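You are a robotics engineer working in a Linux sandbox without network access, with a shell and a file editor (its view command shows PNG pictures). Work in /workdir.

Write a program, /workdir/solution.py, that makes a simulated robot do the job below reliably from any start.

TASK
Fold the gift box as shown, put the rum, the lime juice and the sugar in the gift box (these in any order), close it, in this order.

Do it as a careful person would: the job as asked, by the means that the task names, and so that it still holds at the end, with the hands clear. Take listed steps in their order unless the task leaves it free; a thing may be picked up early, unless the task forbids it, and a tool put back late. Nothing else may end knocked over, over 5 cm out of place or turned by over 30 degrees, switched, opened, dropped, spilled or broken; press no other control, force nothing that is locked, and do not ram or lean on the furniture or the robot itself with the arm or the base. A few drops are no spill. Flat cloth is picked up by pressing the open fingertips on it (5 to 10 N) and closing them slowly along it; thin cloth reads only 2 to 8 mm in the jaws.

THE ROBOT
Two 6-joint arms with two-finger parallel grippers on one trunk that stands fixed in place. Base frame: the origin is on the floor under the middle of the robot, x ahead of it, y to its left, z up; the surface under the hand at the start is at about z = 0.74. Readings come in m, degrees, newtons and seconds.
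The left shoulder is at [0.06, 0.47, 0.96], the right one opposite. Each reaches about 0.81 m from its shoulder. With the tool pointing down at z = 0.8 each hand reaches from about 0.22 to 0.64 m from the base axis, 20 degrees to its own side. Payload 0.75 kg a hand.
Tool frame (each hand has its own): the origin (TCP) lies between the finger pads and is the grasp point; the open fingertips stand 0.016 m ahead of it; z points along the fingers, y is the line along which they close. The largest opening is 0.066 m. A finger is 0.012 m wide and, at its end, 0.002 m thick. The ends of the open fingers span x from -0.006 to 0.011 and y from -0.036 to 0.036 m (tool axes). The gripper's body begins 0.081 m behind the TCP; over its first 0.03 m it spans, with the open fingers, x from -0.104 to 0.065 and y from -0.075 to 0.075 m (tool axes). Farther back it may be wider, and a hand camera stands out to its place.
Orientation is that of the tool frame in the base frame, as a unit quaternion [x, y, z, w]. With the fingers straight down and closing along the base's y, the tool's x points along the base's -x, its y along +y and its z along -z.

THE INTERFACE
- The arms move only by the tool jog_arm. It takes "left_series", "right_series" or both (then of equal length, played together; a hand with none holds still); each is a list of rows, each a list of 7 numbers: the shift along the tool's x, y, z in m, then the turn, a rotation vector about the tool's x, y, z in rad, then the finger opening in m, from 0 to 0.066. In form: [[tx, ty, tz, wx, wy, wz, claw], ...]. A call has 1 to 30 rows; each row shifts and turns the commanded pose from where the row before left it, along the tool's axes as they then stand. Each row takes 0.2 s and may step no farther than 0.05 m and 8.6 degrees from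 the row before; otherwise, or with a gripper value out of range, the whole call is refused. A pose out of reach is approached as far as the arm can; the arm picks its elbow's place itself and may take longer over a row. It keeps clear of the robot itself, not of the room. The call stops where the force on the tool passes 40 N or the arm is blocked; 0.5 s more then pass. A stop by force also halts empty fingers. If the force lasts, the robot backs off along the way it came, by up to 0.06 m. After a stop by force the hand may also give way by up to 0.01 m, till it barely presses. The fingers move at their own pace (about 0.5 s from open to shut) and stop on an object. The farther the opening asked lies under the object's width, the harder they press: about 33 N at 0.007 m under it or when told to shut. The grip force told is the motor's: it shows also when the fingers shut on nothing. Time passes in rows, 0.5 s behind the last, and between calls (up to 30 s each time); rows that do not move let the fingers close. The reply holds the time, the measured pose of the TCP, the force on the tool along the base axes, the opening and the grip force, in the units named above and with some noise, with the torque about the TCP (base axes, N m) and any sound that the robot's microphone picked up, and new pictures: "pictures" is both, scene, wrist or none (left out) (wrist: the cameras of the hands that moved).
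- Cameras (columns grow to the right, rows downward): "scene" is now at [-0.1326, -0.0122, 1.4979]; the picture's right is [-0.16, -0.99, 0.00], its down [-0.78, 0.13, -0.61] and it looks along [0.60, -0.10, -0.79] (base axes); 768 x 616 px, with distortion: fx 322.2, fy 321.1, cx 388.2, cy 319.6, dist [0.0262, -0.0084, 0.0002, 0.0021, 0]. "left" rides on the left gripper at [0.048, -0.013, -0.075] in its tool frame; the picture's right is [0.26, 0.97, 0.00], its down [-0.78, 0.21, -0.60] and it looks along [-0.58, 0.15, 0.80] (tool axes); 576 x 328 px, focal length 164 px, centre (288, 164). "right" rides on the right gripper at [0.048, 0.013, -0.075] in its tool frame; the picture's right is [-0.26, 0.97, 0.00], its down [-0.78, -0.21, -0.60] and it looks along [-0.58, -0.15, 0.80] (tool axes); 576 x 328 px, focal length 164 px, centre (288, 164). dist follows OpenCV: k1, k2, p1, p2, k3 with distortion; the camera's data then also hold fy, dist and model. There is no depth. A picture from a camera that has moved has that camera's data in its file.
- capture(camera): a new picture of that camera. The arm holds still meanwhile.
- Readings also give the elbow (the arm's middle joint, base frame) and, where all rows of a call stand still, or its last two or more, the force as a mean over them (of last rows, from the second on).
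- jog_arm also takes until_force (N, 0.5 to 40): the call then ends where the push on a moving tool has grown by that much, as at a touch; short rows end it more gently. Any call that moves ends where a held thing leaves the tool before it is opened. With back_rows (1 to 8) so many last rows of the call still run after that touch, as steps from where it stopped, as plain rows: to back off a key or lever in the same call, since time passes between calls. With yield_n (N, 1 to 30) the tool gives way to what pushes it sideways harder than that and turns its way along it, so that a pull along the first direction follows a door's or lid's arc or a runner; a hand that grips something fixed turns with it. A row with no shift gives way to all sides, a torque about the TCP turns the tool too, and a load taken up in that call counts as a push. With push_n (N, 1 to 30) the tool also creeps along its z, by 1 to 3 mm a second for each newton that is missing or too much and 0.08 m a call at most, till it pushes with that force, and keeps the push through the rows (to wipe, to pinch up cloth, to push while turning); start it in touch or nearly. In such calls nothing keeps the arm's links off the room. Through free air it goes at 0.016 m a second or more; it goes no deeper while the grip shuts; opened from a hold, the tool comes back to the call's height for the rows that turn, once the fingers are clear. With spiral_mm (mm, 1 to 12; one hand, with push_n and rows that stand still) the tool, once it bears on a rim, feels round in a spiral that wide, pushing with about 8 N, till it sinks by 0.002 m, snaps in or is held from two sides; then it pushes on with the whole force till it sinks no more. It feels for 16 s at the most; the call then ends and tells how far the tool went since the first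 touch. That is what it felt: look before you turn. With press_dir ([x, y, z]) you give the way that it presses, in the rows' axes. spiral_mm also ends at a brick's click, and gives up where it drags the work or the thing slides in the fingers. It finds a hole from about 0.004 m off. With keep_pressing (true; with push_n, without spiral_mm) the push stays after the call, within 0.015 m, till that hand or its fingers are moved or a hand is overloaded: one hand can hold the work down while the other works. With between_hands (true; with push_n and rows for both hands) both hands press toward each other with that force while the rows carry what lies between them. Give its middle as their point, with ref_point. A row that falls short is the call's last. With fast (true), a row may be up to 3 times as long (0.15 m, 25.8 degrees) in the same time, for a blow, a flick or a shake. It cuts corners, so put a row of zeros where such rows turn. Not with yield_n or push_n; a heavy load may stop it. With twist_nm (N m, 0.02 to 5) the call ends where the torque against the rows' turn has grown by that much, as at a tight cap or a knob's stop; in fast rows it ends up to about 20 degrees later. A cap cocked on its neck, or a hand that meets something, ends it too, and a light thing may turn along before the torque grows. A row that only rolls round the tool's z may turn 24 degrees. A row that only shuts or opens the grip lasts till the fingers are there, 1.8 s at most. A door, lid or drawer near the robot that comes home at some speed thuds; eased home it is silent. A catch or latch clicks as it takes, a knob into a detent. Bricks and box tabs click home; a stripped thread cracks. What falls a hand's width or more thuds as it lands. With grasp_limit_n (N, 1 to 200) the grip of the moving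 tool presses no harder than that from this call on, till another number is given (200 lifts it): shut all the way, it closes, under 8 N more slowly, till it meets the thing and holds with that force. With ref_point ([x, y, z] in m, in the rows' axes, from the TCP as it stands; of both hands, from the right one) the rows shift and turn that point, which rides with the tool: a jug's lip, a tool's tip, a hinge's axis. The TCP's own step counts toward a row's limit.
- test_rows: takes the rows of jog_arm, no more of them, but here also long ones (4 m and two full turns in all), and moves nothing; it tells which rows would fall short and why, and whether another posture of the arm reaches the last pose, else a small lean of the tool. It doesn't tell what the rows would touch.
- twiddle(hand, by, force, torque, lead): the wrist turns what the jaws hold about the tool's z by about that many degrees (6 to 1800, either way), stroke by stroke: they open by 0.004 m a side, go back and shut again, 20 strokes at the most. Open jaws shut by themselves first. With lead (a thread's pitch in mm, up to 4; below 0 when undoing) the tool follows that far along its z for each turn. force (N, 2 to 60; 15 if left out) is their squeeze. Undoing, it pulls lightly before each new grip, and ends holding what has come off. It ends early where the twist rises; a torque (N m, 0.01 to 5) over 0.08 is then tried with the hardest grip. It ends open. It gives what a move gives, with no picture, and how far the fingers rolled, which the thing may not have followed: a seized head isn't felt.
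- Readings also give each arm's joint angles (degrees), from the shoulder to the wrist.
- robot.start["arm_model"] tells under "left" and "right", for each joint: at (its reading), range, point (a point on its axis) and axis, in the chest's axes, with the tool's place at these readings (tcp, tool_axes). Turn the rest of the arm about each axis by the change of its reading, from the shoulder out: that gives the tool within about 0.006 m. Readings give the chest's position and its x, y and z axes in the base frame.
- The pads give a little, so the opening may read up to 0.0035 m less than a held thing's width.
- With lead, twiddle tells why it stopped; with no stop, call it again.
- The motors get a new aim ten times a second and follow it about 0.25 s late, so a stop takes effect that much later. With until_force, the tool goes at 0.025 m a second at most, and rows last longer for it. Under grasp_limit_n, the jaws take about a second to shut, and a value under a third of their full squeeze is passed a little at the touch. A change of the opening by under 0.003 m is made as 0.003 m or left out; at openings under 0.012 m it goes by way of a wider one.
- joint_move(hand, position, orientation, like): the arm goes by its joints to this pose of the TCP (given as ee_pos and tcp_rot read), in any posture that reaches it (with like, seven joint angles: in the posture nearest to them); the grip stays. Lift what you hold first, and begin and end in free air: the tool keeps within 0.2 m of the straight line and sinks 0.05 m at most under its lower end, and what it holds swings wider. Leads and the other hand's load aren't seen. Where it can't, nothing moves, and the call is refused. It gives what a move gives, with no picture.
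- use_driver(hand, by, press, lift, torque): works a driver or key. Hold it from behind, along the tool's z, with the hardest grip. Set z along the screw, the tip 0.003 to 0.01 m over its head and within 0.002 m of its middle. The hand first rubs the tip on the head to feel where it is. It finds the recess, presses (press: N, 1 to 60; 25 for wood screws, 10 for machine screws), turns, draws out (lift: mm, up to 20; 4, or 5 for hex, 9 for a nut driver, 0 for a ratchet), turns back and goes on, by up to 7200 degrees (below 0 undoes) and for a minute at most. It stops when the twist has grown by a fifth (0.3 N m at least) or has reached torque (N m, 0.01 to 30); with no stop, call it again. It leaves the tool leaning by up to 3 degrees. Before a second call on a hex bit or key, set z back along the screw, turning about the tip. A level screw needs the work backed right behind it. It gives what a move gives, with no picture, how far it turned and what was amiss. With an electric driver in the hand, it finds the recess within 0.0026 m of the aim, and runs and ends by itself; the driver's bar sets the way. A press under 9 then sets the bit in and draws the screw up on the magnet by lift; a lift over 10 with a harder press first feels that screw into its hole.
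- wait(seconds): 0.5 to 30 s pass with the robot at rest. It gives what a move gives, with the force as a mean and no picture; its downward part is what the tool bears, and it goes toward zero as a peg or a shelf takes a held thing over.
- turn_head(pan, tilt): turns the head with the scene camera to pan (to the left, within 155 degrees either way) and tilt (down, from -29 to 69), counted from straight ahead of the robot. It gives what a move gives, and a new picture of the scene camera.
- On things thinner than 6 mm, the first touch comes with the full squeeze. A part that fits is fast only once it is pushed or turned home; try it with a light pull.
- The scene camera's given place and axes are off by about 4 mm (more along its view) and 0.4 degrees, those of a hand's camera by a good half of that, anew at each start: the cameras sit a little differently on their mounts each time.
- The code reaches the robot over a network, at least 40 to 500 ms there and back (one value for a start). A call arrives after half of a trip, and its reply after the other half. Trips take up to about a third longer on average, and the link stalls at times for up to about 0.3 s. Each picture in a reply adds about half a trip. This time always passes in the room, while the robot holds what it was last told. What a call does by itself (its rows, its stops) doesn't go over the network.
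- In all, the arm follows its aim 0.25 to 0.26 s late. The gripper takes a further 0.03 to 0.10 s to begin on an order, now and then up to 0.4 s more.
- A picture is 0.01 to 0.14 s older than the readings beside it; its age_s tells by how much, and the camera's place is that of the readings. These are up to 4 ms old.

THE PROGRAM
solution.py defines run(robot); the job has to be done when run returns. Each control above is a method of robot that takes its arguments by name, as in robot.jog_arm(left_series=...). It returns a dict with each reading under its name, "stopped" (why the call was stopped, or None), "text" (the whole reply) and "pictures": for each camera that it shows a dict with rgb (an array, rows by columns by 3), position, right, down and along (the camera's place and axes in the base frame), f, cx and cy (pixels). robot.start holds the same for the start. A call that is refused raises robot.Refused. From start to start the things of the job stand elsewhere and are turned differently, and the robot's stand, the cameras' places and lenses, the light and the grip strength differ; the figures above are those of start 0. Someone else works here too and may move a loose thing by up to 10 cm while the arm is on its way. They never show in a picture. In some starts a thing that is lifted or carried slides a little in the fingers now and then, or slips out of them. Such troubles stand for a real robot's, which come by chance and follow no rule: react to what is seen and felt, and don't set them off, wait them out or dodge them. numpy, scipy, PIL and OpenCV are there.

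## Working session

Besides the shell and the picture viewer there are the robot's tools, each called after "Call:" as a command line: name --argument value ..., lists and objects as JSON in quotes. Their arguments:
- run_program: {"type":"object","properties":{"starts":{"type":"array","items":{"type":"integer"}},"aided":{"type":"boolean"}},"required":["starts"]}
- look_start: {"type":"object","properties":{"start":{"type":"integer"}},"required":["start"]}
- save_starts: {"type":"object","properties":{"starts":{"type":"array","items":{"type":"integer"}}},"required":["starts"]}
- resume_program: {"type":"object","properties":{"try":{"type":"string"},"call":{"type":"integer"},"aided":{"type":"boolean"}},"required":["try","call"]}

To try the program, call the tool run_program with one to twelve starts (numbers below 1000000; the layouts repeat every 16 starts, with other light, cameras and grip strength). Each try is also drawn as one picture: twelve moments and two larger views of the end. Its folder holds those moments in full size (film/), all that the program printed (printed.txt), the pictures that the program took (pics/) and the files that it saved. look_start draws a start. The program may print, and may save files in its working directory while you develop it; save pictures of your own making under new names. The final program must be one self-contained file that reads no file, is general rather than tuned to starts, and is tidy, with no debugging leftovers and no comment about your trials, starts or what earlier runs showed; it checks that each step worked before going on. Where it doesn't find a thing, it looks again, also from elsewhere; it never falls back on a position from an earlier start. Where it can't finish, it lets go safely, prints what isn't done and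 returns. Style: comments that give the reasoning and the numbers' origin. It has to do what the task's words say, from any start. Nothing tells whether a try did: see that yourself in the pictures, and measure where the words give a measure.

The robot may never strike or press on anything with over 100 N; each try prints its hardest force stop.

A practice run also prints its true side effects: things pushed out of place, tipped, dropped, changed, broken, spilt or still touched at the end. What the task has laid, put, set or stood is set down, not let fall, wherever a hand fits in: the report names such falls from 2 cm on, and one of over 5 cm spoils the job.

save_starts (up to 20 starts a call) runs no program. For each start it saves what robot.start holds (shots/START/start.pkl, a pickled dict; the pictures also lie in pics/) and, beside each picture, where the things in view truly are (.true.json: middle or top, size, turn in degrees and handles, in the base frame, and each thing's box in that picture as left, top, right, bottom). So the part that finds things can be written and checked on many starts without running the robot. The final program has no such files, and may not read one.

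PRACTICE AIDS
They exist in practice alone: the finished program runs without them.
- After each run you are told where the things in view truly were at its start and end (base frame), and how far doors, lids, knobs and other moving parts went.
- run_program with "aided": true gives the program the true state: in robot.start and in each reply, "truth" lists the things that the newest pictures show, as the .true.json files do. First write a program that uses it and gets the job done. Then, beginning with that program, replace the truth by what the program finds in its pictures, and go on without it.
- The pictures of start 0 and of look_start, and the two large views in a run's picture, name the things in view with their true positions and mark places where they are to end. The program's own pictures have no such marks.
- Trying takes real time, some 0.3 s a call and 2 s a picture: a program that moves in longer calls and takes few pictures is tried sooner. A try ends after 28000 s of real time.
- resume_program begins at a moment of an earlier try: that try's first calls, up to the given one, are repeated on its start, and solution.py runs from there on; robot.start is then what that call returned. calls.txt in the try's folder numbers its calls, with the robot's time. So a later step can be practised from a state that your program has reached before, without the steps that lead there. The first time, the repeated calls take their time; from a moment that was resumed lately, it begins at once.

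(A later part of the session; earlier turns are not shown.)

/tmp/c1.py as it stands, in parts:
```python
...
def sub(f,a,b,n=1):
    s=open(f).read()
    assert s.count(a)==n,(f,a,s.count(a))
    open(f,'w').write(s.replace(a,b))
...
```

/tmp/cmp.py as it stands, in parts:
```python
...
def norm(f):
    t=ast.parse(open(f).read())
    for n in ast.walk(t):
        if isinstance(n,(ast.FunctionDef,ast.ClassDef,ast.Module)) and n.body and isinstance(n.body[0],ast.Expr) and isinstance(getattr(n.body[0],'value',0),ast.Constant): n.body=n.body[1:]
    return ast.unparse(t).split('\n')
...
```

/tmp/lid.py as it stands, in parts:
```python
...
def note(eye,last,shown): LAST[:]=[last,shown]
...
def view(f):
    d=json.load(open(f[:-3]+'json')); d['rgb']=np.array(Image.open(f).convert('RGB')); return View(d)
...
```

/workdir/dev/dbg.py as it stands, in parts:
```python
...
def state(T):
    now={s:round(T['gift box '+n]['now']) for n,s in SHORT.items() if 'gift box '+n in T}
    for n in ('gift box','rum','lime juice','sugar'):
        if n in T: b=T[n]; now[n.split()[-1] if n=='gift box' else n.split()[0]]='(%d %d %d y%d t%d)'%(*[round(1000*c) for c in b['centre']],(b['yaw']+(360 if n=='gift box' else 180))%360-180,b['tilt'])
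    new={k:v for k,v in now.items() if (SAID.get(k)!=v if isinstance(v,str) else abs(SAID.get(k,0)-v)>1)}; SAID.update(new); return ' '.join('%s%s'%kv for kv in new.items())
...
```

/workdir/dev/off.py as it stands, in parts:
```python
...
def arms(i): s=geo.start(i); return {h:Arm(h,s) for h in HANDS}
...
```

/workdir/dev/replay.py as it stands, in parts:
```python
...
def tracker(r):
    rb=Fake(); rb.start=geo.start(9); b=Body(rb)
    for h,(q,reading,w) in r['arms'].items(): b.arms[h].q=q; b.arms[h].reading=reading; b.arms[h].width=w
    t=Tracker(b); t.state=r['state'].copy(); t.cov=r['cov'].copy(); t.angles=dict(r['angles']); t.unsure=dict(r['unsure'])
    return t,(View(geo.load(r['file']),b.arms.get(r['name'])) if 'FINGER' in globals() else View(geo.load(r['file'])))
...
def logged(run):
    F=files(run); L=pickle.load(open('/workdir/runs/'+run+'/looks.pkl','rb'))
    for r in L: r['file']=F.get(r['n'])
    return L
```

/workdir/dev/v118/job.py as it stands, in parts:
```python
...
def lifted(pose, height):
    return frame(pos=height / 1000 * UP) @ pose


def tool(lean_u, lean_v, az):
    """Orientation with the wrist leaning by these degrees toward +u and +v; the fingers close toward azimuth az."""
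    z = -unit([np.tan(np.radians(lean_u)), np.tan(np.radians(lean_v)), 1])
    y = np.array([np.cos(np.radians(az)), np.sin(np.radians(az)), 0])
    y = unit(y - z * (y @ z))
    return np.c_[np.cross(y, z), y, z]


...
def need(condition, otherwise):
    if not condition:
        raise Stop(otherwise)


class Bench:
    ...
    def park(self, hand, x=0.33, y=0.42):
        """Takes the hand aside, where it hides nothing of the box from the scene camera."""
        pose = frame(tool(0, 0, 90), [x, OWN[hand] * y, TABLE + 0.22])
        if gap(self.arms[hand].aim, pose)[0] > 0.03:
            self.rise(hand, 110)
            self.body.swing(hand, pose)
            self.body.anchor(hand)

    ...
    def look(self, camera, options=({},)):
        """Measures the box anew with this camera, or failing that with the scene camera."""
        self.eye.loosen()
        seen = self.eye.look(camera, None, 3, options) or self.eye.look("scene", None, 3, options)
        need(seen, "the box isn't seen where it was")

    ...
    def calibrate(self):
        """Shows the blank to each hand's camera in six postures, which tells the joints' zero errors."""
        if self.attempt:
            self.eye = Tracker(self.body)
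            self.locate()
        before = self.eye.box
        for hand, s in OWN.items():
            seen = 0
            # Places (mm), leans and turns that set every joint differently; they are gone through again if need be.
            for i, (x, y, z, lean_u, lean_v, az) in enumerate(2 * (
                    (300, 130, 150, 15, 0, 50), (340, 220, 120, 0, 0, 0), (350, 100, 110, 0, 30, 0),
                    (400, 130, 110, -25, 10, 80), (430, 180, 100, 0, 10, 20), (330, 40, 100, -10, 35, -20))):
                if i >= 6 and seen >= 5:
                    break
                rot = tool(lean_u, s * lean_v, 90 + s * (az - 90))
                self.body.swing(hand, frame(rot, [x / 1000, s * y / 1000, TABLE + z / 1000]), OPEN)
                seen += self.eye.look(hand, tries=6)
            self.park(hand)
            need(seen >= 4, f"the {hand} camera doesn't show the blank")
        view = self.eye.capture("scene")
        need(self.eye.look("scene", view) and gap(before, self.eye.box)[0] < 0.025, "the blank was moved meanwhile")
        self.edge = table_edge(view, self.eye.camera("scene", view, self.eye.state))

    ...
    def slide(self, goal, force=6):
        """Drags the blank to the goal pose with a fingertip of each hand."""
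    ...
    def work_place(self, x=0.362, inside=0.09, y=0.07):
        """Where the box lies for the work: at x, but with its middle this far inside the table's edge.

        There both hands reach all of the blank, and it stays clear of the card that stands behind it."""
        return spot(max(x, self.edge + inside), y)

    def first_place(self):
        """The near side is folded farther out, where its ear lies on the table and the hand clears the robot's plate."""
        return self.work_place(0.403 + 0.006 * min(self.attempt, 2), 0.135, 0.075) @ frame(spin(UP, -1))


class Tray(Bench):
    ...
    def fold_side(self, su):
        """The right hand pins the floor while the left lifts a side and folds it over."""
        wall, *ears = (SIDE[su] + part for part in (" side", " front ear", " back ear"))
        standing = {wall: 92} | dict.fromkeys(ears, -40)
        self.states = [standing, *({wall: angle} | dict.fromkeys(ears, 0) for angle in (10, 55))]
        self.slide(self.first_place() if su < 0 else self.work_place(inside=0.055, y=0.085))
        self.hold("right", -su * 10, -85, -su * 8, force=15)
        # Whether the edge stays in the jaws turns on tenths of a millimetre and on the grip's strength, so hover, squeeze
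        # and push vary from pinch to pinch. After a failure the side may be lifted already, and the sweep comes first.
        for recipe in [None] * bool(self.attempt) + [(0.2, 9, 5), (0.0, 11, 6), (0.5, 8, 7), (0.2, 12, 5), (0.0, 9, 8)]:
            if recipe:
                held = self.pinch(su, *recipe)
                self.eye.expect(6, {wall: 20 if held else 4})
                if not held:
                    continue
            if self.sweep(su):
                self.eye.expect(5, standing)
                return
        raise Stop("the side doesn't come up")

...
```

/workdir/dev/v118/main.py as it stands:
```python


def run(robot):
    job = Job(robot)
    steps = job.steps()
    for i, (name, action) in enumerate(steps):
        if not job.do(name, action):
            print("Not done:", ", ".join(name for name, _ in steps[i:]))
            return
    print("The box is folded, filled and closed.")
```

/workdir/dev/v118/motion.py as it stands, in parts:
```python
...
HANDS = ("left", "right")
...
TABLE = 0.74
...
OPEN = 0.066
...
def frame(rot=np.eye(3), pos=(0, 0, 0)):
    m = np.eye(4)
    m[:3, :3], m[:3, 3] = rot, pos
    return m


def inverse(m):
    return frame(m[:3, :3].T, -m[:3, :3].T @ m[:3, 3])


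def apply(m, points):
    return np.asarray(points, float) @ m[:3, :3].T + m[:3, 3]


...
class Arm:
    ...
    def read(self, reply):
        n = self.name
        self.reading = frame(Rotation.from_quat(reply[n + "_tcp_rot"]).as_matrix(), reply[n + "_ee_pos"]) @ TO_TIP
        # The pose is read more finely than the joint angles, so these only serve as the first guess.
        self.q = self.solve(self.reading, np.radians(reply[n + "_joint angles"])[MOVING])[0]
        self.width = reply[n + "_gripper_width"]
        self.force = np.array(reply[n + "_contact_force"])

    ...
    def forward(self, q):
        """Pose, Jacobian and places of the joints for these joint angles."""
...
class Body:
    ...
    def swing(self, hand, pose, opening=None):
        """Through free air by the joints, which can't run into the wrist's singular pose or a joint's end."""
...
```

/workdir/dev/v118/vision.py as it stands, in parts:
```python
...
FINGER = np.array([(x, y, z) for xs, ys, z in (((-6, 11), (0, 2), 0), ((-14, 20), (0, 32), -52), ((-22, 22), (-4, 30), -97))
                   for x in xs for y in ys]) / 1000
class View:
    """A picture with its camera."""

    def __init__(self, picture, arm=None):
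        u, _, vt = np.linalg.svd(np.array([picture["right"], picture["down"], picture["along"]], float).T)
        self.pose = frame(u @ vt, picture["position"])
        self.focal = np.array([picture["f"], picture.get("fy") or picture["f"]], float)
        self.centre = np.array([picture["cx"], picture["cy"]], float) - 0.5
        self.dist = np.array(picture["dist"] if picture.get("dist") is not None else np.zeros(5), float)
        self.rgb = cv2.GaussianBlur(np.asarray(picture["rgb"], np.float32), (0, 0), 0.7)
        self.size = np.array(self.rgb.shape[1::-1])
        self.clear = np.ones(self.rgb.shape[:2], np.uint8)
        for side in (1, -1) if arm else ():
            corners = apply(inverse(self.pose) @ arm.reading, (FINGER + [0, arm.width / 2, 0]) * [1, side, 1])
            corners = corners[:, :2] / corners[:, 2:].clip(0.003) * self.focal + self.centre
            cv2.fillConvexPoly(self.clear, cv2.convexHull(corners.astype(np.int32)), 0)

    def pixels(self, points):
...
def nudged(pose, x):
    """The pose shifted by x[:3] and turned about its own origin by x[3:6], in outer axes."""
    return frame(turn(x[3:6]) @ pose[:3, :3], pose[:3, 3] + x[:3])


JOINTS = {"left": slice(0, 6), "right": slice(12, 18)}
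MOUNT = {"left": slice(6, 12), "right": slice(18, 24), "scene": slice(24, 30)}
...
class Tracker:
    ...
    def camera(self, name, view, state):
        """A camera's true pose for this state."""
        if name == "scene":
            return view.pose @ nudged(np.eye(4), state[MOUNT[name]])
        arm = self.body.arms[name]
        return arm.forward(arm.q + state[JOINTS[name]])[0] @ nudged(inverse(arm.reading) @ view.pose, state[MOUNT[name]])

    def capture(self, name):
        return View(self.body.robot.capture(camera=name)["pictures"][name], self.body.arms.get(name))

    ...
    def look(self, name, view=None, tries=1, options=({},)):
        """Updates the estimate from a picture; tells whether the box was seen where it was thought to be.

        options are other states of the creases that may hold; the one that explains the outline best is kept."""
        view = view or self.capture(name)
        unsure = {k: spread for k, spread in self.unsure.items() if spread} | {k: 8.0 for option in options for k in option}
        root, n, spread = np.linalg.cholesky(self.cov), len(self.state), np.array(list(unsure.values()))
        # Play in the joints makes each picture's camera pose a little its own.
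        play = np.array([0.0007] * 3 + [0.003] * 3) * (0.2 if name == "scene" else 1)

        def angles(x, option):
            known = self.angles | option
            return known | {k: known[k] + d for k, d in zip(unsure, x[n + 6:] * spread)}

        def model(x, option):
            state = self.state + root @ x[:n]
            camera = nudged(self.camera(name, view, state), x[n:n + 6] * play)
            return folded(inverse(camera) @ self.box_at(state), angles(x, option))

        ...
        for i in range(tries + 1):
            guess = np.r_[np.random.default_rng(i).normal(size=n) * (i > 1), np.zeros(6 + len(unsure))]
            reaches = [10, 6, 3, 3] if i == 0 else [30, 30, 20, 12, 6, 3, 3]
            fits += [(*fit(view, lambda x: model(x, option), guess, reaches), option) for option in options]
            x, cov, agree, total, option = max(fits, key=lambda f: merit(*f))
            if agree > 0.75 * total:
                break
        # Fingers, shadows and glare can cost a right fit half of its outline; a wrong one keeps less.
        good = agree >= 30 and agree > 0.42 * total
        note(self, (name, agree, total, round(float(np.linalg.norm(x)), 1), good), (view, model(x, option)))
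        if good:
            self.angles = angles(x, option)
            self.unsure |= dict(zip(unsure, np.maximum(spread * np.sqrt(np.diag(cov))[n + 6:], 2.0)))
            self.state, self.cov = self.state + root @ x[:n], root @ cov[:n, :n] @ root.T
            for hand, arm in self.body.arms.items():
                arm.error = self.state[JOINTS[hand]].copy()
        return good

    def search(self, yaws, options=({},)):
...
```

```bash
cd /workdir && cat /tmp/c1.py && cat > /tmp/e1.py <<'EOF'
exec(open('/tmp/c1.py').read())
sub(Vi,'''    """A picture with its camera."""
''','''    """A picture with its camera; that of a hand keeps the joint angles and the camera's place on the hand as read."""
''')
sub(Vi,'''        for side in (1, -1) if arm else ():
            corners = apply(inverse(self.pose) @ arm.reading, (FINGER + [0, arm.width / 2, 0]) * [1, side, 1])
            corners = corners[:, :2] / corners[:, 2:].clip(0.003) * self.focal + self.centre
            cv2.fillConvexPoly(self.clear, cv2.convexHull(corners.astype(np.int32)), 0)
''','''        if arm:
            self.q, self.mount = arm.q.copy(), inverse(arm.reading) @ self.pose
            for side in (1, -1):
                corners = apply(inverse(self.mount), (FINGER + [0, arm.width / 2, 0]) * [1, side, 1])
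                corners = corners[:, :2] / corners[:, 2:].clip(0.003) * self.focal + self.centre
                cv2.fillConvexPoly(self.clear, cv2.convexHull(corners.astype(np.int32)), 0)
''')
sub(Vi,'''        arm = self.body.arms[name]
        return arm.forward(arm.q + state[JOINTS[name]])[0] @ nudged(inverse(arm.reading) @ view.pose, state[MOUNT[name]])
''','''        return self.body.arms[name].forward(view.q + state[JOINTS[name]])[0] @ nudged(view.mount, state[MOUNT[name]])
''')
sub(Vi,'''        """Updates the estimate from a picture; tells whether the box was seen where it was thought to be.
''','''        """Updates the estimate from a picture; gives the share of the outline that agrees, or 0 if the box isn't there.
''')
sub(Vi,'''        good = agree >= 30 and agree > 0.42 * total
        note(self, (name, agree, total, round(float(np.linalg.norm(x)), 1), good), (view, model(x, option)))
        if good:
            self.angles = angles(x, option)
            self.unsure |= dict(zip(unsure, np.maximum(spread * np.sqrt(np.diag(cov))[n + 6:], 2.0)))
            self.state, self.cov = self.state + root @ x[:n], root @ cov[:n, :n] @ root.T
            for hand, arm in self.body.arms.items():
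                arm.error = self.state[JOINTS[hand]].copy()
        return good
''','''        note(self, (name, agree, total, round(float(np.linalg.norm(x)), 1), agree >= max(30, 0.42 * total)), (view, model(x, option)))
        if agree < max(30, 0.42 * total):
            return 0.0
        self.angles = angles(x, option)
        self.unsure |= dict(zip(unsure, np.maximum(spread * np.sqrt(np.diag(cov))[n + 6:], 2.0)))
        self.state, self.cov = self.state + root @ x[:n], root @ cov[:n, :n] @ root.T
        for hand, arm in self.body.arms.items():
            arm.error = self.state[JOINTS[hand]].copy()
        return agree / total

    def reconcile(self, hand, views, least):
        """Takes in a hand's first pictures; tells whether one estimate explains this share of the outline in most of them.

        A shadow's border may pass for an edge, and a false first fit misleads all later ones: then another goes first."""
        prior = self.state, self.cov
        for first in range(len(views)):
            self.state, self.cov = prior
            if np.median([self.look(hand, view, 6) for view in views[first:] + views[:first]]) > least:
                return True
        return False
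''')
sub(J,'''            seen = 0
            # Places (mm), leans and turns that set every joint differently; they are gone through again if need be.
            for i, (x, y, z, lean_u, lean_v, az) in enumerate(2 * (
                    (300, 130, 150, 15, 0, 50), (340, 220, 120, 0, 0, 0), (350, 100, 110, 0, 30, 0),
                    (400, 130, 110, -25, 10, 80), (430, 180, 100, 0, 10, 20), (330, 40, 100, -10, 35, -20))):
                if i >= 6 and seen >= 5:
                    break
                rot = tool(lean_u, s * lean_v, 90 + s * (az - 90))
                self.body.swing(hand, frame(rot, [x / 1000, s * y / 1000, TABLE + z / 1000]), OPEN)
                seen += self.eye.look(hand, tries=6)
            self.park(hand)
            need(seen >= 4, f"the {hand} camera doesn't show the blank")
''','''            views = []
            # Places (mm), leans and turns that set every joint differently; each new attempt looks from a little higher.
            for x, y, z, lean_u, lean_v, az in ((300, 130, 150, 15, 0, 50), (340, 220, 120, 0, 0, 0),
                                                (350, 100, 110, 0, 30, 0), (400, 130, 110, -25, 10, 80),
                                                (430, 180, 100, 0, 10, 20), (330, 40, 100, -10, 35, -20)):
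                pose = frame(tool(lean_u, s * lean_v, 90 + s * (az - 90)), [x / 1000, s * y / 1000, TABLE])
                self.body.swing(hand, lifted(pose, z + 8 * self.attempt), OPEN)
                views.append(self.eye.capture(hand))
            self.park(hand)
            # A right estimate explains 0.8 to 1 of the outline, a false one about half; poor light may need the lower limits.
            need(self.eye.reconcile(hand, views, 0.77 - 0.04 * self.attempt), f"the {hand} camera's pictures don't agree")
''')
sub(J,'''        self.slide(self.first_place() if su < 0 else self.work_place(inside=0.055, y=0.085))
''','''        # A sweep that was broken off near its end has done its work.
        if self.eye.angles[wall] > 87:
            return
        self.slide(self.first_place() if su < 0 else self.work_place(inside=0.055, y=0.085))
''')
EOF
python3 /tmp/e1.py && grep -n "View(" dev/*.py | grep -v "_v[0-9]" | grep -v old
```

```text
import sys
def sub(f,a,b,n=1):
    s=open(f).read()
    assert s.count(a)==n,(f,a,s.count(a))
    open(f,'w').write(s.replace(a,b))
M,Vi,I,J=('/workdir/dev/%s.py'%n for n in ('motion','vision','items','job'))
def before(f,a,text,n=1):
    """comment lines above the line that starts with a (indent taken from the file)"""
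    lines=open(f).read().split('\n'); hits=[i for i,l in enumerate(lines) if l.lstrip().startswith(a)]
    assert len(hits)==n,(f,a,len(hits))
    i=hits[0]; pad=lines[i][:len(lines[i])-len(lines[i].lstrip())]
    lines[i:i]=[pad+'# '+t for t in text.split('\n')]; open(f,'w').write('\n'.join(lines))
def doc(f,a,text):
    """docstring under the def or class line that starts with a; replaces one that is there"""
    lines=open(f).read().split('\n'); hits=[i for i,l in enumerate(lines) if l.lstrip().startswith(a)]
    assert len(hits)==1,(f,a,len(hits))
    i=hits[0]; pad=lines[i][:len(lines[i])-len(lines[i].lstrip())]+'    '; j=i+1
    if lines[j].lstrip().startswith('"""'):
        while not (lines[j].rstrip().endswith('"""') and len(lines[j].strip())>3): j+=1
        j+=1
    new=[(pad+t if t else '') for t in ('"""'+text+'"""').split('\n')]
    if a.startswith('class') and lines[j].strip(): new.append('')
    lines[i+1:j]=new; open(f,'w').write('\n'.join(lines))
dev/an3.py:10:    v=View(s['pic']); mount=inverse(s['pose'])@v.pose
dev/an5.py:18:        s=shots[k]; v=View(s['pic']); Lc=np.linalg.cholesky(P); n=len(sd)
dev/an6.py:6:    for h in ('scene','left','right'): items.append((f'{i}{h[0]}',View(st['pictures'][h]),B,h=='scene'))
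dev/an6.py:8:    for k,s in enumerate(pickle.load(open(f'/workdir/runs/{r}/survey.pkl','rb'))): items.append((f'{r[-1]}_{k}',View(s['pic']),s['B'],False))
dev/it0.py:11:        d=[d for d in D if d['tag']==n][1 if i<4 else 0]; t=d['T'][n]; v=View(d['pic']); v.rgb=d['pic']['rgb'].astype(np.float32)
dev/it0.py:18:        D=pickle.load(open('/workdir/runs/077_start%d/data.pkl'%i,'rb')); d=D[0];t=d['T'][n]; v=View(d['pic']); v.rgb=d['pic']['rgb'].astype(np.float32)
dev/it1.py:12:            t=d['T'][it.name]; v=View(d['pic'])
dev/it2.py:4:    st=pickle.load(open('/workdir/shots/%d/start.pkl'%i,'rb')); v=View(st['pictures']['scene'])
dev/replay.py:26:    return t,(View(geo.load(r['file']),b.arms.get(r['name'])) if 'FINGER' in globals() else View(geo.load(r['file'])))
dev/vision.py:275:        return View(self.body.robot.capture(camera=name)["pictures"][name], self.body.arms.get(name))
```

```bash
cd /workdir && cat > /tmp/r3.py <<'EOF'
import sys,time
exec(open('/workdir/dev/replay.py').read())
for run in sys.argv[1:]:
  L=logged(run)
  for hand in HANDS:
    R=[r for r in L[1:16] if r['name']==hand][:6]
    if any(r['file'] is None for r in R): continue
    t,_=tracker(R[0]); views=[tracker(r)[1] for r in R]
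    calls=[]; f=t.look
    t.look=lambda *a:(calls.append(f(*a)),calls[-1])[1]
    t0=time.time(); ok=t.reconcile(hand,views,0.77)
    _print(run,hand,ok,(np.array(calls)*100).round(),np.degrees(t.state[JOINTS[hand]]),'%.0fs'%(time.time()-t0))
EOF
python3 /tmp/r3.py 121_start321 117_start311 117_start4 106_start2 107_start115; cat dev/mk.sh; cat /tmp/forcelog.py
```

```text
121_start321 left True [64.  0.  0. 43. 50.  0. 74. 90. 91. 69. 88. 60.] [ 0.4 -0.1  0.1 -2.7 -0.3 -2.1] 11s
121_start321 right True [86. 86. 91. 88. 95. 93.] [-0.5  0.1 -0.2  0.2 -0.2  0.8] 1s
117_start311 left True [91. 88. 99. 91. 91. 93.] [-0.5  0.4 -0.9  2.2  1.5 -0.6] 1s
117_start311 right True [92. 71. 91. 77. 91. 96.] [-1.  -0.5  0.1  2.8  1.2 -1.1] 2s
117_start4 left True [90. 95. 92. 98. 97. 88.] [-1.5 -0.3  0.4  2.3  1.5  1.7] 1s
117_start4 right True [88. 90. 95. 82. 94. 89.] [ 0.7  0.3  0.2 -1.4  0.1  0.4] 1s
106_start2 left True [89.  0. 99. 92. 59. 99.] [-0.7  0.6 -1.1  1.4  2.4  1.2] 2s
106_start2 right True [85. 66. 96. 84. 82. 98.] [ 0.8  0.4 -0.6 -1.1 -1.2  1.6] 2s
107_start115 left True [88. 98. 94. 95. 99. 90.] [ 0.6  0.4 -0.6 -2.8  0.2 -0.9] 1s
107_start115 right True [91. 56. 87. 79. 89. 98.] [ 0.5 -0.1  0.5 -0.1 -1.3  1.1] 2s
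# usage: mk.sh until [checkpoint rundir-prefix ...]
cd /workdir; cat dev/motion.py dev/vision.py dev/items.py dev/job.py dev/dbg.py dev/run.py > solution.py
python3 - "$@" <<'PY'
import sys,glob,base64,zlib,pickle,ast
blob=[]
for r in sys.argv[3:]:
  for f in sorted(glob.glob('/workdir/runs/%s/ck_%s.pkl'%(r,sys.argv[2]))):
    raw=open(f,'rb').read(); blob.append(base64.b64encode(zlib.compress(raw)).decode()); print(f.split('/')[3],'call',pickle.loads(raw)['n'])
open('/workdir/solution.py','a').write('\nUNTIL=%s\nBLOB=%r\n'%(sys.argv[1],blob)); ast.parse(open('/workdir/solution.py').read())
PY
python3 -c "import runpy; runpy.run_path(\"/workdir/solution.py\")" && python3 -m pyflakes solution.py 2>/dev/null | grep -i undefined
_take=Body.take
def take(self,reply):
    try: _take(self,reply)
    finally:
        h=self.last; a=self.arms[h]
        if JOB and np.linalg.norm(a.force)>FMIN:
            f=sys._getframe(); names=[]
            while f:
                if f.f_code.co_name not in ('take','play','move','trace','g','<lambda>'): names.append('%s:%d'%(f.f_code.co_name,f.f_lineno))
                f=f.f_back
            log('        F #%d'%JOB[0].robot.n,h,'%.0f'%np.linalg.norm(a.force),a.force,'at',JOB[0].where(h),'off',(a.pose-a.aim)[:3,3]*1000,'/'.join(names[:2]))
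Body.take=take
FMIN=20
```

```bash
cd /workdir && sh dev/mk.sh 99 && cat /tmp/forcelog.py >> solution.py && echo "FMIN=30" >> solution.py && python3 dev/dry.py 9 2 | tail -3
```

```text
(no output)
```

Call:
run_program --starts '[321]' --aided true

```text
start 321: the program ran to its end; ended at 1519 s after 787 calls; force stops 0; side effects: none; picture: runs/122_start321/film.png
truly, at the start (base frame, m): gift box middle [0.311, 0.087, 0.741], turned -170.0 degrees; rum middle [0.401, 0.343, 0.751], turned 69.0 degrees; gift box inside top [0.311, 0.085, 0.743], turned -170.0 degrees; lime juice middle [0.532, -0.341, 0.75], turned 23.0 degrees; sugar middle [0.294, -0.395, 0.751], turned 91.0 degrees; gift box lid middle [0.355, -0.15, 0.741], turned to 0.0 degrees (shut 90.0, open 0.0); gift box right lid wing middle [0.249, -0.173, 0.741], turned to 0.0 degrees (shut 90.0, open 0.0); gift box back wall middle [0.333, -0.034, 0.741], turned to -0.0 degrees (shut 90.0, open 0.0); gift box left lid wing middle [0.462, -0.134, 0.741], turned to 0.0 degrees (shut 90.0, open 0.0); gift box lid flap middle [0.375, -0.262, 0.741], turned to 0.0 degrees (shut 90.0, open 0.0); gift box right back ear middle [0.217, -0.055, 0.741], turned to 0.0 degrees (shut 90.0, open 0.0); gift box left side middle [0.427, 0.109, 0.741], turned to 0.0 degrees (shut 90.0, open 0.0); gift box front wall middle [0.289, 0.208, 0.741], turned to -0.0 degrees (shut 90.0, open 0.0); gift box wall top middle [0.283, 0.238, 0.741], turned to -0.0 degrees (shut 90.0, open 0.0); gift box left front ear middle [0.405, 0.229, 0.741], turned to -0.0 degrees (shut 90.0, open 0.0); gift box left back ear middle [0.449, -0.012, 0.741], turned to 0.0 degrees (shut 90.0, open 0.0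)
truly, at the end (base frame, m): gift box wall top middle [0.359, 0.164, 0.795], turned to 81.8 degrees (shut 90.0, open 0.0); gift box front wall middle [0.358, 0.167, 0.768], turned to 89.5 degrees (shut 90.0, open 0.0); gift box inner wall middle [0.359, 0.16, 0.769], turned to 97.3 degrees (shut 90.0, open 0.0); gift box lid flap middle [0.359, 0.156, 0.771], turned to 88.1 degrees (shut 90.0, open 0.0); gift box lid middle [0.361, 0.064, 0.794], turned to 91.9 degrees (shut 90.0, open 0.0); gift box right lid wing middle [0.275, 0.066, 0.773], turned to 94.8 degrees (shut 90.0, open 0.0); gift box right side middle [0.269, 0.068, 0.768], turned to 89.8 degrees (shut 90.0, open 0.0); gift box left side middle [0.452, 0.072, 0.768], turned to 89.8 degrees (shut 90.0, open 0.0); gift box back wall middle [0.363, -0.027, 0.768], turned to 88.7 degrees (shut 90.0, open 0.0)
truly, parts that move: gift box lid turns from 90 (shut) to 0 (open) degrees: 0 at the start, -5.2 to 91.9 on the way, 91.9 at the end; gift box right lid wing turns from 90 (shut) to 0 (open) degrees: 0 at the start, 0 to 164.2 on the way, 94.8 at the end; gift box back wall turns from 90 (shut) to 0 (open) degrees: -0 at the start, -3 to 91 on the way, 88.7 at the end; gift box left lid wing turns from 90 (shut) to 0 (open) degrees: 0 at the start, -0.1 to 164.9 on the way, 95.1 at the end; gift box lid flap turns from 90 (shut) to 0 (open) degrees: 0 at the start, -16.2 to 148.8 on the way, 88.1 at the end; gift box right back ear turns from 90 (shut) to 0 (open) degrees: 0 at the start, -78.9 to 172 on the way, 99.4 at the end; gift box left side turns from 90 (shut) to 0 (open) degrees: 0 at the start, 0 to 161.1 on the way, 89.8 at the end; gift box front wall turns from 90 (shut) to 0 (open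) degrees: -0 at the start, -0.1 to 90.5 on the way, 89.5 at the end
```

```bash
cd /workdir && grep -E "==|!!|STOP| F #|inner|placed|look #(9|1[0-9]|2[0-9]) " runs/122_start321/log.txt | cut -c1-170 | head -90
```

```text
== 0 find the blank
== 1 calibrate the hands
      look #22 left 100 173 1.3 True err [ 1.6 -2.1] 1.0 |  | est/true 
      look #22 left 94 245 1.4 False err [ 1.6 -2.1] 1.0 |  | est/true 
      look #22 left 67 174 3.1 False err [ 1.6 -2.1] 1.0 |  | est/true 
      look #22 left 57 143 3.2 False err [ 1.6 -2.1] 1.0 |  | est/true 
      look #22 left 69 136 3.2 True err [ 7.4 -1.8] 0.6 |  | est/true 
      look #22 left 66 156 2.2 True err [ 4.9 -3.5] 0.8 |  | est/true 
      look #22 left 164 228 1.9 True err [3.  0.5] 1.0 |  | est/true 
      look #22 left 141 155 2.1 True err [4.8 4.9] 0.8 |  | est/true 
      look #22 left 117 139 1.1 True err [4.3 5.1] 0.8 |  | est/true 
      look #22 left 99 139 0.2 True err [4.3 5.1] 0.8 |  | est/true 
      look #22 left 141 149 0.6 True err [4.  5.6] 0.9 |  | est/true 
      look #22 left 104 170 1.1 True err [3.6 6.8] 0.9 |  | est/true 
== 2 clear the table
== 3 fold the near side
      inner [-85.2  74.6   4.3] [-146.    74.5    4.2]
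== 4 fold the far side
      inner [84.2 74.3  4.2] [145.   74.2   4.1]
      inner [84.  75.7  4. ] [144.5  75.4   3.5]
== 5 tuck the front ears
== 6 tuck the back ears
== 7 fold the front wall
== 8 crease the far back ear
== 9 crease the near back ear
== 10 raise the back wall
== 11 fold the far wing
== 12 fold the near wing
== 13 fold the flap
== 14 crease the far wing
== 15 crease the near wing
== 16 crease the lid
== 17 raise the back wall again
== 18 turn the box
== 19 put in the sugar
      placed [ -4.9 -57.9   3. ] [31.1 93.8  3. ]
== 20 put in the lime juice
      placed [-45.1  26.    3. ] [70.1 81.9  3. ]
== 21 put in the rum
      placed [42.9 17.   3. ] [68.9 79.5  3. ]
== 22 close the box
```

```bash
cd /workdir && cat /tmp/sheet2.py; python3 /tmp/sheet2.py /tmp/out.png '120_start31*' '120_start320' 2>&1 | tail -3
```

```text
import sys,glob,os
from PIL import Image,ImageDraw
runs=[r for p in sys.argv[2:] for r in sorted(glob.glob('/workdir/runs/'+p))]
W,H=216,150; cols=3
S=Image.new('RGB',(2*W*cols,H*((len(runs)+cols-1)//cols)),'white')
for k,r in enumerate(runs):
    L=sorted(glob.glob(r+'/pics/*_left.png'),key=lambda f:int(os.path.basename(f).split('_')[0]))
    # last left picture: the shut box; before it: closing look, front wall look, then the rum's check in the box
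    a=Image.open(L[-4]).convert('RGB').crop((70,0,506,303)).resize((W,H)); b=Image.open(L[-1]).convert('RGB').crop((150,0,426,192)).resize((W,H))
    x,y=2*W*(k%cols),H*(k//cols); S.paste(a,(x,y)); S.paste(b,(x+W,y)); ImageDraw.Draw(S).text((x+3,y+2),r.split('start')[-1],fill='red')
S.save(sys.argv[1])
```

View /tmp/out.png

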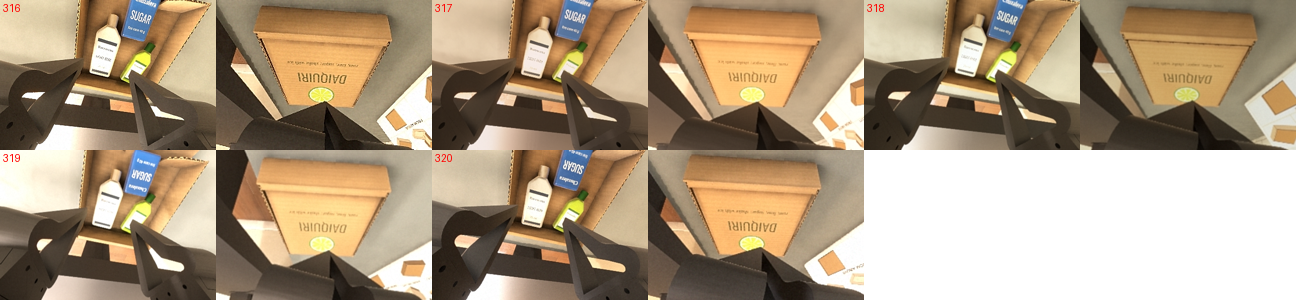

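```bash
cd /workdir && cat dev/final.sh; cat dev/items.py
```

```text
cd /workdir; cat dev/motion.py dev/vision.py dev/items.py dev/job.py dev/main.py | grep -v -E '^\s*(log|snap|note)\(' > solution.py
python3 -c "import runpy; runpy.run_path('/workdir/solution.py')" && python3 -m pyflakes solution.py; grep -n -E '\b(log|snap|note)\(' solution.py | grep -v np.log; wc solution.py


# ------------------------------------------------------------------------------------------------- Finding the things


def strip(half, v0, v1):
    return mirrored([(half, v0), (half, v1)])


class Item:
    """A thing that lies flat. Its axes: x across, y along it toward the cap; all sizes in mm.

    parts are the convex outlines of its body, marks those of the printing on its top. feature maps colours to about 1
    on the bare body and 0 on the table. scores are the least match that confirms the thing where it is expected, and
    the one that finds it anywhere. place is where it goes in the box: u, v and its turn."""

    def __init__(self, name, size, parts, marks, feature, scores, place):
        self.name, self.parts, self.marks, self.feature = name, parts, marks, feature
        self.width, self.length, self.height = size
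        self.least, self.sure = scores
        self.place = frame(turn([0, 0, np.radians(place[2])]), [place[0] / 1000, place[1] / 1000, BOARD])
        self.corners = np.array([(x / 1000, y / 1000, 0) for outline in parts for x, y in outline])

    def templates(self, yaw, slant, cell):
        """(Expected feature, where it counts) for the outline and for the marks, in the plane of the top, where
        the foot shows shifted by slant (m)."""
        half = int((self.length / 2 + 35) / 1000 / cell)

        def drawn(outlines, shifts):
            image = np.zeros((8 * half + 4,) * 2, np.float32)
            for outline in outlines:
                points = np.array(outline) / 1000 @ turn([0, 0, yaw])[:2, :2].T
                corners = np.vstack([points + s for s in shifts])[:, ::-1] / cell * 4 + 4 * half + 1.5
                cv2.fillConvexPoly(image, cv2.convexHull(np.round(corners).astype(np.int32)), 1)
            image = cv2.resize(image, (2 * half + 1,) * 2, interpolation=cv2.INTER_AREA)
            return cv2.GaussianBlur(image, (0, 0), 0.0013 / cell)

        disc = lambda r: cv2.getStructuringElement(cv2.MORPH_ELLIPSE, (2 * round(r / cell) + 1,) * 2)
        whole, marks = drawn(self.parts, [0, slant]), drawn(self.marks, [0])
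        pairs = [(whole, cv2.dilate(whole, disc(0.012)) * (1 - cv2.dilate(marks, disc(0.002))))]
        return pairs + [(1 - marks, cv2.erode(drawn(self.parts[:1], [0]), disc(0.002)))] * bool(self.marks)

    def match(self, view, camera, middle, reach, cell, yaws, floor):
        """Correlates the plan view round a place with the thing's looks: a score for each turn and cell, and the cells."""
        top = floor + self.height / 1000
        steps = [np.arange(-round(r / cell), round(r / cell) + 1) * cell for r in np.add(reach, self.length / 2000 + 0.035)]
        grid = np.stack(np.meshgrid(*steps, indexing="ij"), -1) + middle
        points = apply(inverse(camera), np.dstack([grid, np.full(grid.shape[:2], top)]))
        pixels = view.pixels(points)
        seen = view.inside(pixels) & (points[..., 2] > 0.02)
        rgb = view.colours(pixels)
        usual = np.median(rgb[seen], 0) if seen.any() else np.ones(3)
        # The robot's parts are dark and wider than a label's stripe.
        dark = (rgb.max(2) < 0.45 * usual.max()) & (np.ptp(rgb, axis=2) < 25)
        seen &= cv2.morphologyEx(dark.astype(np.uint8), cv2.MORPH_OPEN, np.ones((round(0.012 / cell),) * 2)) == 0
        image, seen = (self.feature(rgb + 4, usual + 4) * seen).astype(np.float32), seen.astype(np.float32)
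        slant = (camera[:2, 3] - middle) * (top - floor) / (camera[2, 3] - floor)
        total = lambda a, kernel: cv2.matchTemplate(a, kernel.astype(np.float32), cv2.TM_CCORR)

        def likeness(looks, counts):
            """Normalised correlation over the cells in sight; the floors under both spreads keep grain from scoring."""
            n = total(seen, counts) + 1
            mean, expected = total(image, counts) / n, total(seen, counts * looks) / n
            spread = (total(image ** 2, counts) / n - mean ** 2).clip(0) + 0.1 ** 2
            spread *= (total(seen, counts * looks ** 2) / n - expected ** 2).clip(0.03)
            in_sight = np.minimum(1, 1.3 * n / counts.sum())
            return (total(image, counts * looks) / n - mean * expected) / np.sqrt(spread) * in_sight

        scores = np.array([[likeness(*pair) for pair in self.templates(yaw, slant, cell)] for yaw in yaws]).clip(0)
        scores = scores.prod(1) ** (1 / scores.shape[1])
        half = (len(grid) - scores.shape[1]) // 2
        return scores, grid[half:-half, half:-half]

    def refine(self, view, camera, pose):
        """Best score and pose near this one, or near this one turned end for end."""
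        best, floor = [], pose[2, 3]
        for start in yaw_of(pose) + np.array([0, np.pi]):
            place, yaw = pose[:2, 3], start
            for reach, cell, step in ((0.016, 0.002, 5.0), (0.004, 0.001, 1.5)):
                yaws = yaw + np.radians(step) * np.arange(-3, 4)
                scores, grid = self.match(view, camera, place, (reach, reach), cell, yaws, floor)
                k, i, j = np.unravel_index(scores.argmax(), scores.shape)
                place, yaw = grid[i, j], yaws[k]
            best.append((float(scores.max()), frame(turn([0, 0, yaw]), [*place, floor])))
        return max(best, key=lambda found: found[0])

    def find(self, view, camera, middle, reach, floor=TABLE):
        """Best score and pose within reach (x, y) of a place."""
        yaws = np.radians(np.arange(0, 360, 15))
        scores, grid = self.match(view, camera, np.array(middle), reach, CELL, yaws, floor)
        peaks, found = scores.max(0), []
        for _ in range(3):
            cell = np.unravel_index(peaks.argmax(), peaks.shape)
            yaw = yaws[scores[(..., *cell)].argmax()]
            found.append(self.refine(view, camera, frame(turn([0, 0, yaw]), [*grid[cell], floor])))
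            peaks[np.linalg.norm(grid - grid[cell], axis=2) < 0.04] = -1
            if found[-1][0] > 0.8:
                break
        return max(found, key=lambda found: found[0])


def yaw_of(pose):
    return np.arctan2(pose[1, 0], pose[0, 0])


# Each colour is judged against the usual one round about, which takes out the light and the camera's colour cast.
def whiteness(rgb, usual):
    return np.clip(np.log(rgb.min(-1) / usual.min()) / 0.4, -2, 2)


def greenness(rgb, usual):
    green = lambda c: (2 * c[..., 1] - c[..., 0] - c[..., 2]) / c.sum(-1)
    return np.clip((green(rgb) - green(usual) - 0.05) / 0.2, 0, 1)


def blueness(rgb, usual):
    return np.clip((tint_of(usual) - tint_of(rgb) - 0.06) / 0.15, 0, 1)


# Sizes and printing as measured. The places keep 10 mm and more from the sides and the front wall, where the lid's wings
# and flap come down, and leave room for a finger on both sides of each thing.
RUM = Item("rum", (52, 125, 22), [mirrored([(26, -62.5), (26, 25), (10, 43)]), strip(9, 43, 62.5)],
           [strip(20, 11.5, 17.5), strip(20, -56.5, -50.5)], whiteness, (0.48, 0.56), (43, 14, 180))
LIME = Item("lime juice", (44, 105, 20), [mirrored([(22, -52.5), (22, 17), (9, 33)]), strip(9, 33, 52.5)],
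            [strip(16, -43, 1)], greenness, (0.41, 0.5), (-46, 22, 168))
SUGAR = Item("sugar", (50, 70, 22), [strip(25, -35, 35)], [], blueness, (0.45, 0.66), (-9, -54, 180))
ITEMS = (SUGAR, LIME, RUM)
```

```bash
cd /workdir && sh dev/final.sh && awk 'length>125' solution.py && mkdir -p dev/v123 && cp dev/motion.py dev/vision.py dev/items.py dev/job.py dev/main.py dev/v123/ && cp solution.py dev/final_v123.py && md5sum solution.py
```

```text
  1940  13565 104538 solution.py
            # A right estimate explains 0.8 to 1 of the outline, a false one about half; poor light may need the lower limits.
6c81556bcd3d7e765463de5dbba77c9b  solution.py
python3.13: No module named pyflakes
```

Call:
run_program --starts '[322,323,324,325,326,327,328,329,330,331,332,333]'

```text
start 322: the program ran to its end; ended at 1432 s after 673 calls; force stops 0; side effects: none; picture: runs/123_start322/film.png
truly, at the start (base frame, m): gift box middle [0.467, 0.046, 0.741], turned -170.0 degrees; rum middle [0.461, 0.421, 0.751], turned 130.0 degrees; gift box inside top [0.467, 0.044, 0.743], turned -170.0 degrees; lime juice middle [0.501, -0.428, 0.75], turned -160.0 degrees; sugar middle [0.352, -0.358, 0.751], turned 93.0 degrees; gift box right lid wing middle [0.403, -0.214, 0.741], turned to 0.0 degrees (shut 90.0, open 0.0); gift box right back ear middle [0.372, -0.096, 0.741], turned to 0.0 degrees (shut 90.0, open 0.0); gift box lid middle [0.509, -0.192, 0.741], turned to 0.0 degrees (shut 90.0, open 0.0); gift box back wall middle [0.488, -0.076, 0.741], turned to -0.0 degrees (shut 90.0, open 0.0); gift box right front ear middle [0.329, 0.146, 0.741], turned to -0.0 degrees (shut 90.0, open 0.0); gift box right side middle [0.351, 0.025, 0.741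], turned to 0.0 degrees (shut 90.0, open 0.0); gift box front wall middle [0.446, 0.167, 0.741], turned to -0.0 degrees (shut 90.0, open 0.0); gift box lid flap middle [0.528, -0.304, 0.741], turned to 0.0 degrees (shut 90.0, open 0.0); gift box wall top middle [0.44, 0.196, 0.741], turned to -0.0 degrees (shut 90.0, open 0.0); gift box inner wall middle [0.435, 0.225, 0.741], turned to -0.0 degrees (shut 90.0, open 0.0); gift box left lid wing middle [0.616, -0.177, 0.741], turned to 0.0 degrees (shut 90.0, open 0.0)
truly, at the end (base frame, m): gift box wall top middle [0.382, 0.16, 0.795], turned to 83.7 degrees (shut 90.0, open 0.0); gift box front wall middle [0.382, 0.163, 0.768], turned to 89.5 degrees (shut 90.0, open 0.0); gift box inner wall middle [0.382, 0.156, 0.769], turned to 95.5 degrees (shut 90.0, open 0.0); gift box lid middle [0.383, 0.059, 0.791], turned to 93.8 degrees (shut 90.0, open 0.0); gift box right side middle [0.291, 0.066, 0.768], turned to 90.8 degrees (shut 90.0, open 0.0); gift box left side middle [0.474, 0.066, 0.768], turned to 89.6 degrees (shut 90.0, open 0.0)
truly, parts that move: gift box right lid wing turns from 90 (shut) to 0 (open) degrees: 0 at the start, 0 to 164.3 on the way, 95.2 at the end; gift box right back ear turns from 90 (shut) to 0 (open) degrees: 0 at the start, -78.2 to 172 on the way, 94.7 at the end; gift box lid turns from 90 (shut) to 0 (open) degrees: 0 at the start, -4.7 to 93.9 on the way, 93.8 at the end; gift box back wall turns from 90 (shut) to 0 (open) degrees: -0 at the start, -3.1 to 90.8 on the way, 88.2 at the end; gift box right front ear turns from 90 (shut) to 0 (open) degrees: -0 at the start, -78.3 to 164.5 on the way, 89.6 at the end; gift box right side turns from 90 (shut) to 0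 (open) degrees: 0 at the start, 0 to 161.1 on the way, 90.8 at the end; gift box front wall turns from 90 (shut) to 0 (open) degrees: -0 at the start, -0.1 to 90.5 on the way, 89.5 at the end; gift box lid flap turns from 90 (shut) to 0 (open) degrees: 0 at the start, -20.8 to 149.1 on the way, 86.1 at the end
The box is folded, filled and closed.

start 323: the program ran to its end; ended at 1374 s after 635 calls; force stops 0; side effects: none; picture: runs/123_start323/film.png
truly, at the start (base frame, m): gift box middle [0.406, 0.18, 0.741], turned -170.0 degrees; rum middle [0.437, 0.473, 0.751], turned 61.0 degrees; gift box inside top [0.406, 0.178, 0.743], turned -170.0 degrees; lime juice middle [0.546, -0.368, 0.75], turned 36.0 degrees; sugar middle [0.319, -0.218, 0.751], turned -130.0 degrees; gift box left front ear middle [0.501, 0.321, 0.741], turned to -0.0 degrees (shut 90.0, open 0.0); gift box wall top middle [0.379, 0.331, 0.741], turned to -0.0 degrees (shut 90.0, open 0.0); gift box inner wall middle [0.374, 0.36, 0.741], turned to -0.0 degrees (shut 90.0, open 0.0); gift box front wall middle [0.384, 0.301, 0.741], turned to -0.0 degrees (shut 90.0, open 0.0); gift box right lid wing middle [0.343, -0.08, 0.741], turned to 0.0 degrees (shut 90.0, open 0.0); gift box left side middle [0.522, 0.201, 0.741], turned to 0.0 degrees (shut 90.0, open 0.0); gift box lid middle [0.448, -0.058, 0.741], turned to 0.0 degrees (shut 90.0, open 0.0); gift box right back ear middle [0.311, 0.039, 0.741], turned to 0.0 degrees (shut 90.0, open 0.0); gift box lid flap middle [0.468, -0.169, 0.741], turned to 0.0 degrees (shut 90.0, open 0.0); gift box back wall middle [0.428, 0.059, 0.741], turned to -0.0 degrees (shut 90.0, open 0.0); gift box right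 front ear middle [0.268, 0.28, 0.741], turned to -0.0 degrees (shut 90.0, open 0.0)
truly, at the end (base frame, m): gift box wall top middle [0.362, 0.163, 0.795], turned to 83.5 degrees (shut 90.0, open 0.0); gift box front wall middle [0.362, 0.167, 0.768], turned to 89.5 degrees (shut 90.0, open 0.0); gift box inner wall middle [0.362, 0.159, 0.769], turned to 95.7 degrees (shut 90.0, open 0.0); gift box lid middle [0.363, 0.063, 0.792], turned to 93.2 degrees (shut 90.0, open 0.0); gift box right side middle [0.272, 0.068, 0.768], turned to 90.1 degrees (shut 90.0, open 0.0); gift box right lid wing middle [0.277, 0.065, 0.771], turned to 93.6 degrees (shut 90.0, open 0.0); gift box left side middle [0.455, 0.071, 0.768], turned to 89.8 degrees (shut 90.0, open 0.0)
truly, parts that move: gift box left front ear turns from 90 (shut) to 0 (open) degrees: -0 at the start, -76.5 to 162.1 on the way, 89.9 at the end; gift box wall top turns from 90 (shut) to 0 (open) degrees: -0 at the start, -0 to 97 on the way, 83.5 at the end; gift box inner wall turns from 90 (shut) to 0 (open) degrees: -0 at the start, -0 to 106.5 on the way, 95.7 at the end; gift box front wall turns from 90 (shut) to 0 (open) degrees: -0 at the start, -0.1 to 90.5 on the way, 89.5 at the end; gift box right lid wing turns from 90 (shut) to 0 (open) degrees: 0 at the start, 0 to 163.1 on the way, 93.6 at the end; gift box left side turns from 90 (shut) to 0 (open) degrees: 0 at the start, -0.1 to 160.6 on the way, 89.8 at the end; gift box lid turns from 90 (shut) to 0 (open) degrees: 0 at the start, -1.8 to 93.4 on the way, 93.2 at the end; gift box right back ear turns from 90 (shut) to 0 (open) degrees: 0 at the start, -78.6 to 172 on the way, 97.4 at the end
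The box is folded, filled and closed.

start 324: the program ran to its end; ended at 1569 s after 665 calls; force stops 0; side effects: none; picture: runs/123_start324/film.png
truly, at the start (base frame, m): gift box middle [0.353, 0.116, 0.741], turned -160.0 degrees; rum middle [0.667, 0.346, 0.751], turned 132.0 degrees; gift box inside top [0.354, 0.115, 0.743], turned -160.0 degrees; lime juice middle [0.549, -0.358, 0.75], turned 116.0 degrees; sugar middle [0.424, -0.318, 0.751], turned -66.0 degrees; gift box lid flap middle [0.475, -0.217, 0.741], turned to 0.0 degrees (shut 90.0, open 0.0); gift box lid middle [0.436, -0.11, 0.741], turned to 0.0 degrees (shut 90.0, open 0.0); gift box right lid wing middle [0.336, -0.151, 0.741], turned to 0.0 degrees (shut 90.0, open 0.0); gift box left lid wing middle [0.538, -0.077, 0.741], turned to 0.0 degrees (shut 90.0, open 0.0); gift box front wall middle [0.311, 0.232, 0.741], turned to -0.0 degrees (shut 90.0, open 0.0); gift box right side middle [0.242, 0.076, 0.741], turned to 0.0 degrees (shut 90.0, open 0.0); gift box back wall middle [0.396, 0.001, 0.741], turned to -0.0 degrees (shut 90.0, open 0.0); gift box wall top middle [0.301, 0.26, 0.741], turned to -0.0 degrees (shut 90.0, open 0.0); gift box right back ear middle [0.284, -0.039, 0.741], turned to 0.0 degrees (shut 90.0, open 0.0); gift box right front ear middle [0.201, 0.191, 0.741], turned to -0.0 degrees (shut 90.0, open 0.0); gift box left side middle [0.465, 0.157, 0.741], turned to 0.0 degrees (shut 90.0, open 0.0)
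truly, at the end (base frame, m): gift box wall top middle [0.362, 0.168, 0.795], turned to 81.7 degrees (shut 90.0, open 0.0); gift box front wall middle [0.362, 0.172, 0.768], turned to 89.5 degrees (shut 90.0, open 0.0); gift box inner wall middle [0.362, 0.165, 0.769], turned to 97.4 degrees (shut 90.0, open 0.0); gift box lid flap middle [0.362, 0.16, 0.768], turned to 87.3 degrees (shut 90.0, open 0.0); gift box lid middle [0.364, 0.069, 0.793], turned to 92.7 degrees (shut 90.0, open 0.0); gift box right side middle [0.273, 0.073, 0.768], turned to 91.0 degrees (shut 90.0, open 0.0); gift box right lid wing middle [0.279, 0.07, 0.772], turned to 95.5 degrees (shut 90.0, open 0.0); gift box left side middle [0.455, 0.077, 0.768], turned to 89.8 degrees (shut 90.0, open 0.0)
truly, parts that move: gift box lid flap turns from 90 (shut) to 0 (open) degrees: 0 at the start, -6.8 to 149.1 on the way, 87.3 at the end; gift box lid turns from 90 (shut) to 0 (open) degrees: 0 at the start, -1.7 to 93.1 on the way, 92.7 at the end; gift box right lid wing turns from 90 (shut) to 0 (open) degrees: 0 at the start, 0 to 165.5 on the way, 95.5 at the end; gift box left lid wing turns from 90 (shut) to 0 (open) degrees: 0 at the start, 0 to 166.2 on the way, 96.3 at the end; gift box front wall turns from 90 (shut) to 0 (open) degrees: -0 at the start, -0.1 to 90.6 on the way, 89.5 at the end; gift box right side turns from 90 (shut) to 0 (open) degrees: 0 at the start, 0 to 161.1 on the way, 91 at the end; gift box back wall turns from 90 (shut) to 0 (open) degrees: -0 at the start, -3.1 to 91.1 on the way, 88.5 at the end; gift box wall top turns from 90 (shut) to 0 (open) degrees: -0 at the start, -0 to 97.6 on the way, 81.7 at the end
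The box is folded, filled and closed.

start 325: the program ran to its end; ended at 1621 s after 672 calls; force stops 0; side effects: none; picture: runs/123_start325/film.png
truly, at the start (base frame, m): gift box middle [0.308, 0.027, 0.741], turned 162.0 degrees; rum middle [0.582, 0.318, 0.751], turned -109.0 degrees; gift box inside top [0.308, 0.026, 0.743], turned 162.0 degrees; lime juice middle [0.565, -0.332, 0.75], turned -9.0 degrees; sugar middle [0.34, -0.358, 0.751], turned -97.0 degrees; gift box left lid wing middle [0.333, -0.239, 0.741], turned to 0.0 degrees (shut 90.0, open 0.0); gift box left back ear middle [0.382, -0.126, 0.741], turned to 0.0 degrees (shut 90.0, open 0.0); gift box lid middle [0.232, -0.202, 0.741], turned to 0.0 degrees (shut 90.0, open 0.0); gift box front wall middle [0.347, 0.144, 0.741], turned to -0.0 degrees (shut 90.0, open 0.0); gift box back wall middle [0.269, -0.09, 0.741], turned to -0.0 degrees (shut 90.0, open 0.0); gift box wall top middle [0.357, 0.173, 0.741], turned to -0.0 degrees (shut 90.0, open 0.0); gift box inner wall middle [0.366, 0.2, 0.741], turned to -0.0 degrees (shut 90.0, open 0.0); gift box left front ear middle [0.459, 0.106, 0.741], turned to -0.0 degrees (shut 90.0, open 0.0); gift box left side middle [0.42, -0.01, 0.741], turned to 0.0 degrees (shut 90.0, open 0.0); gift box lid flap middle [0.196, -0.309, 0.741], turned to 0.0 degrees (shut 90.0, open 0.0); gift box right front ear middle [0.235, 0.181, 0.741], turned to -0.0 degrees (shut 90.0, open 0.0)
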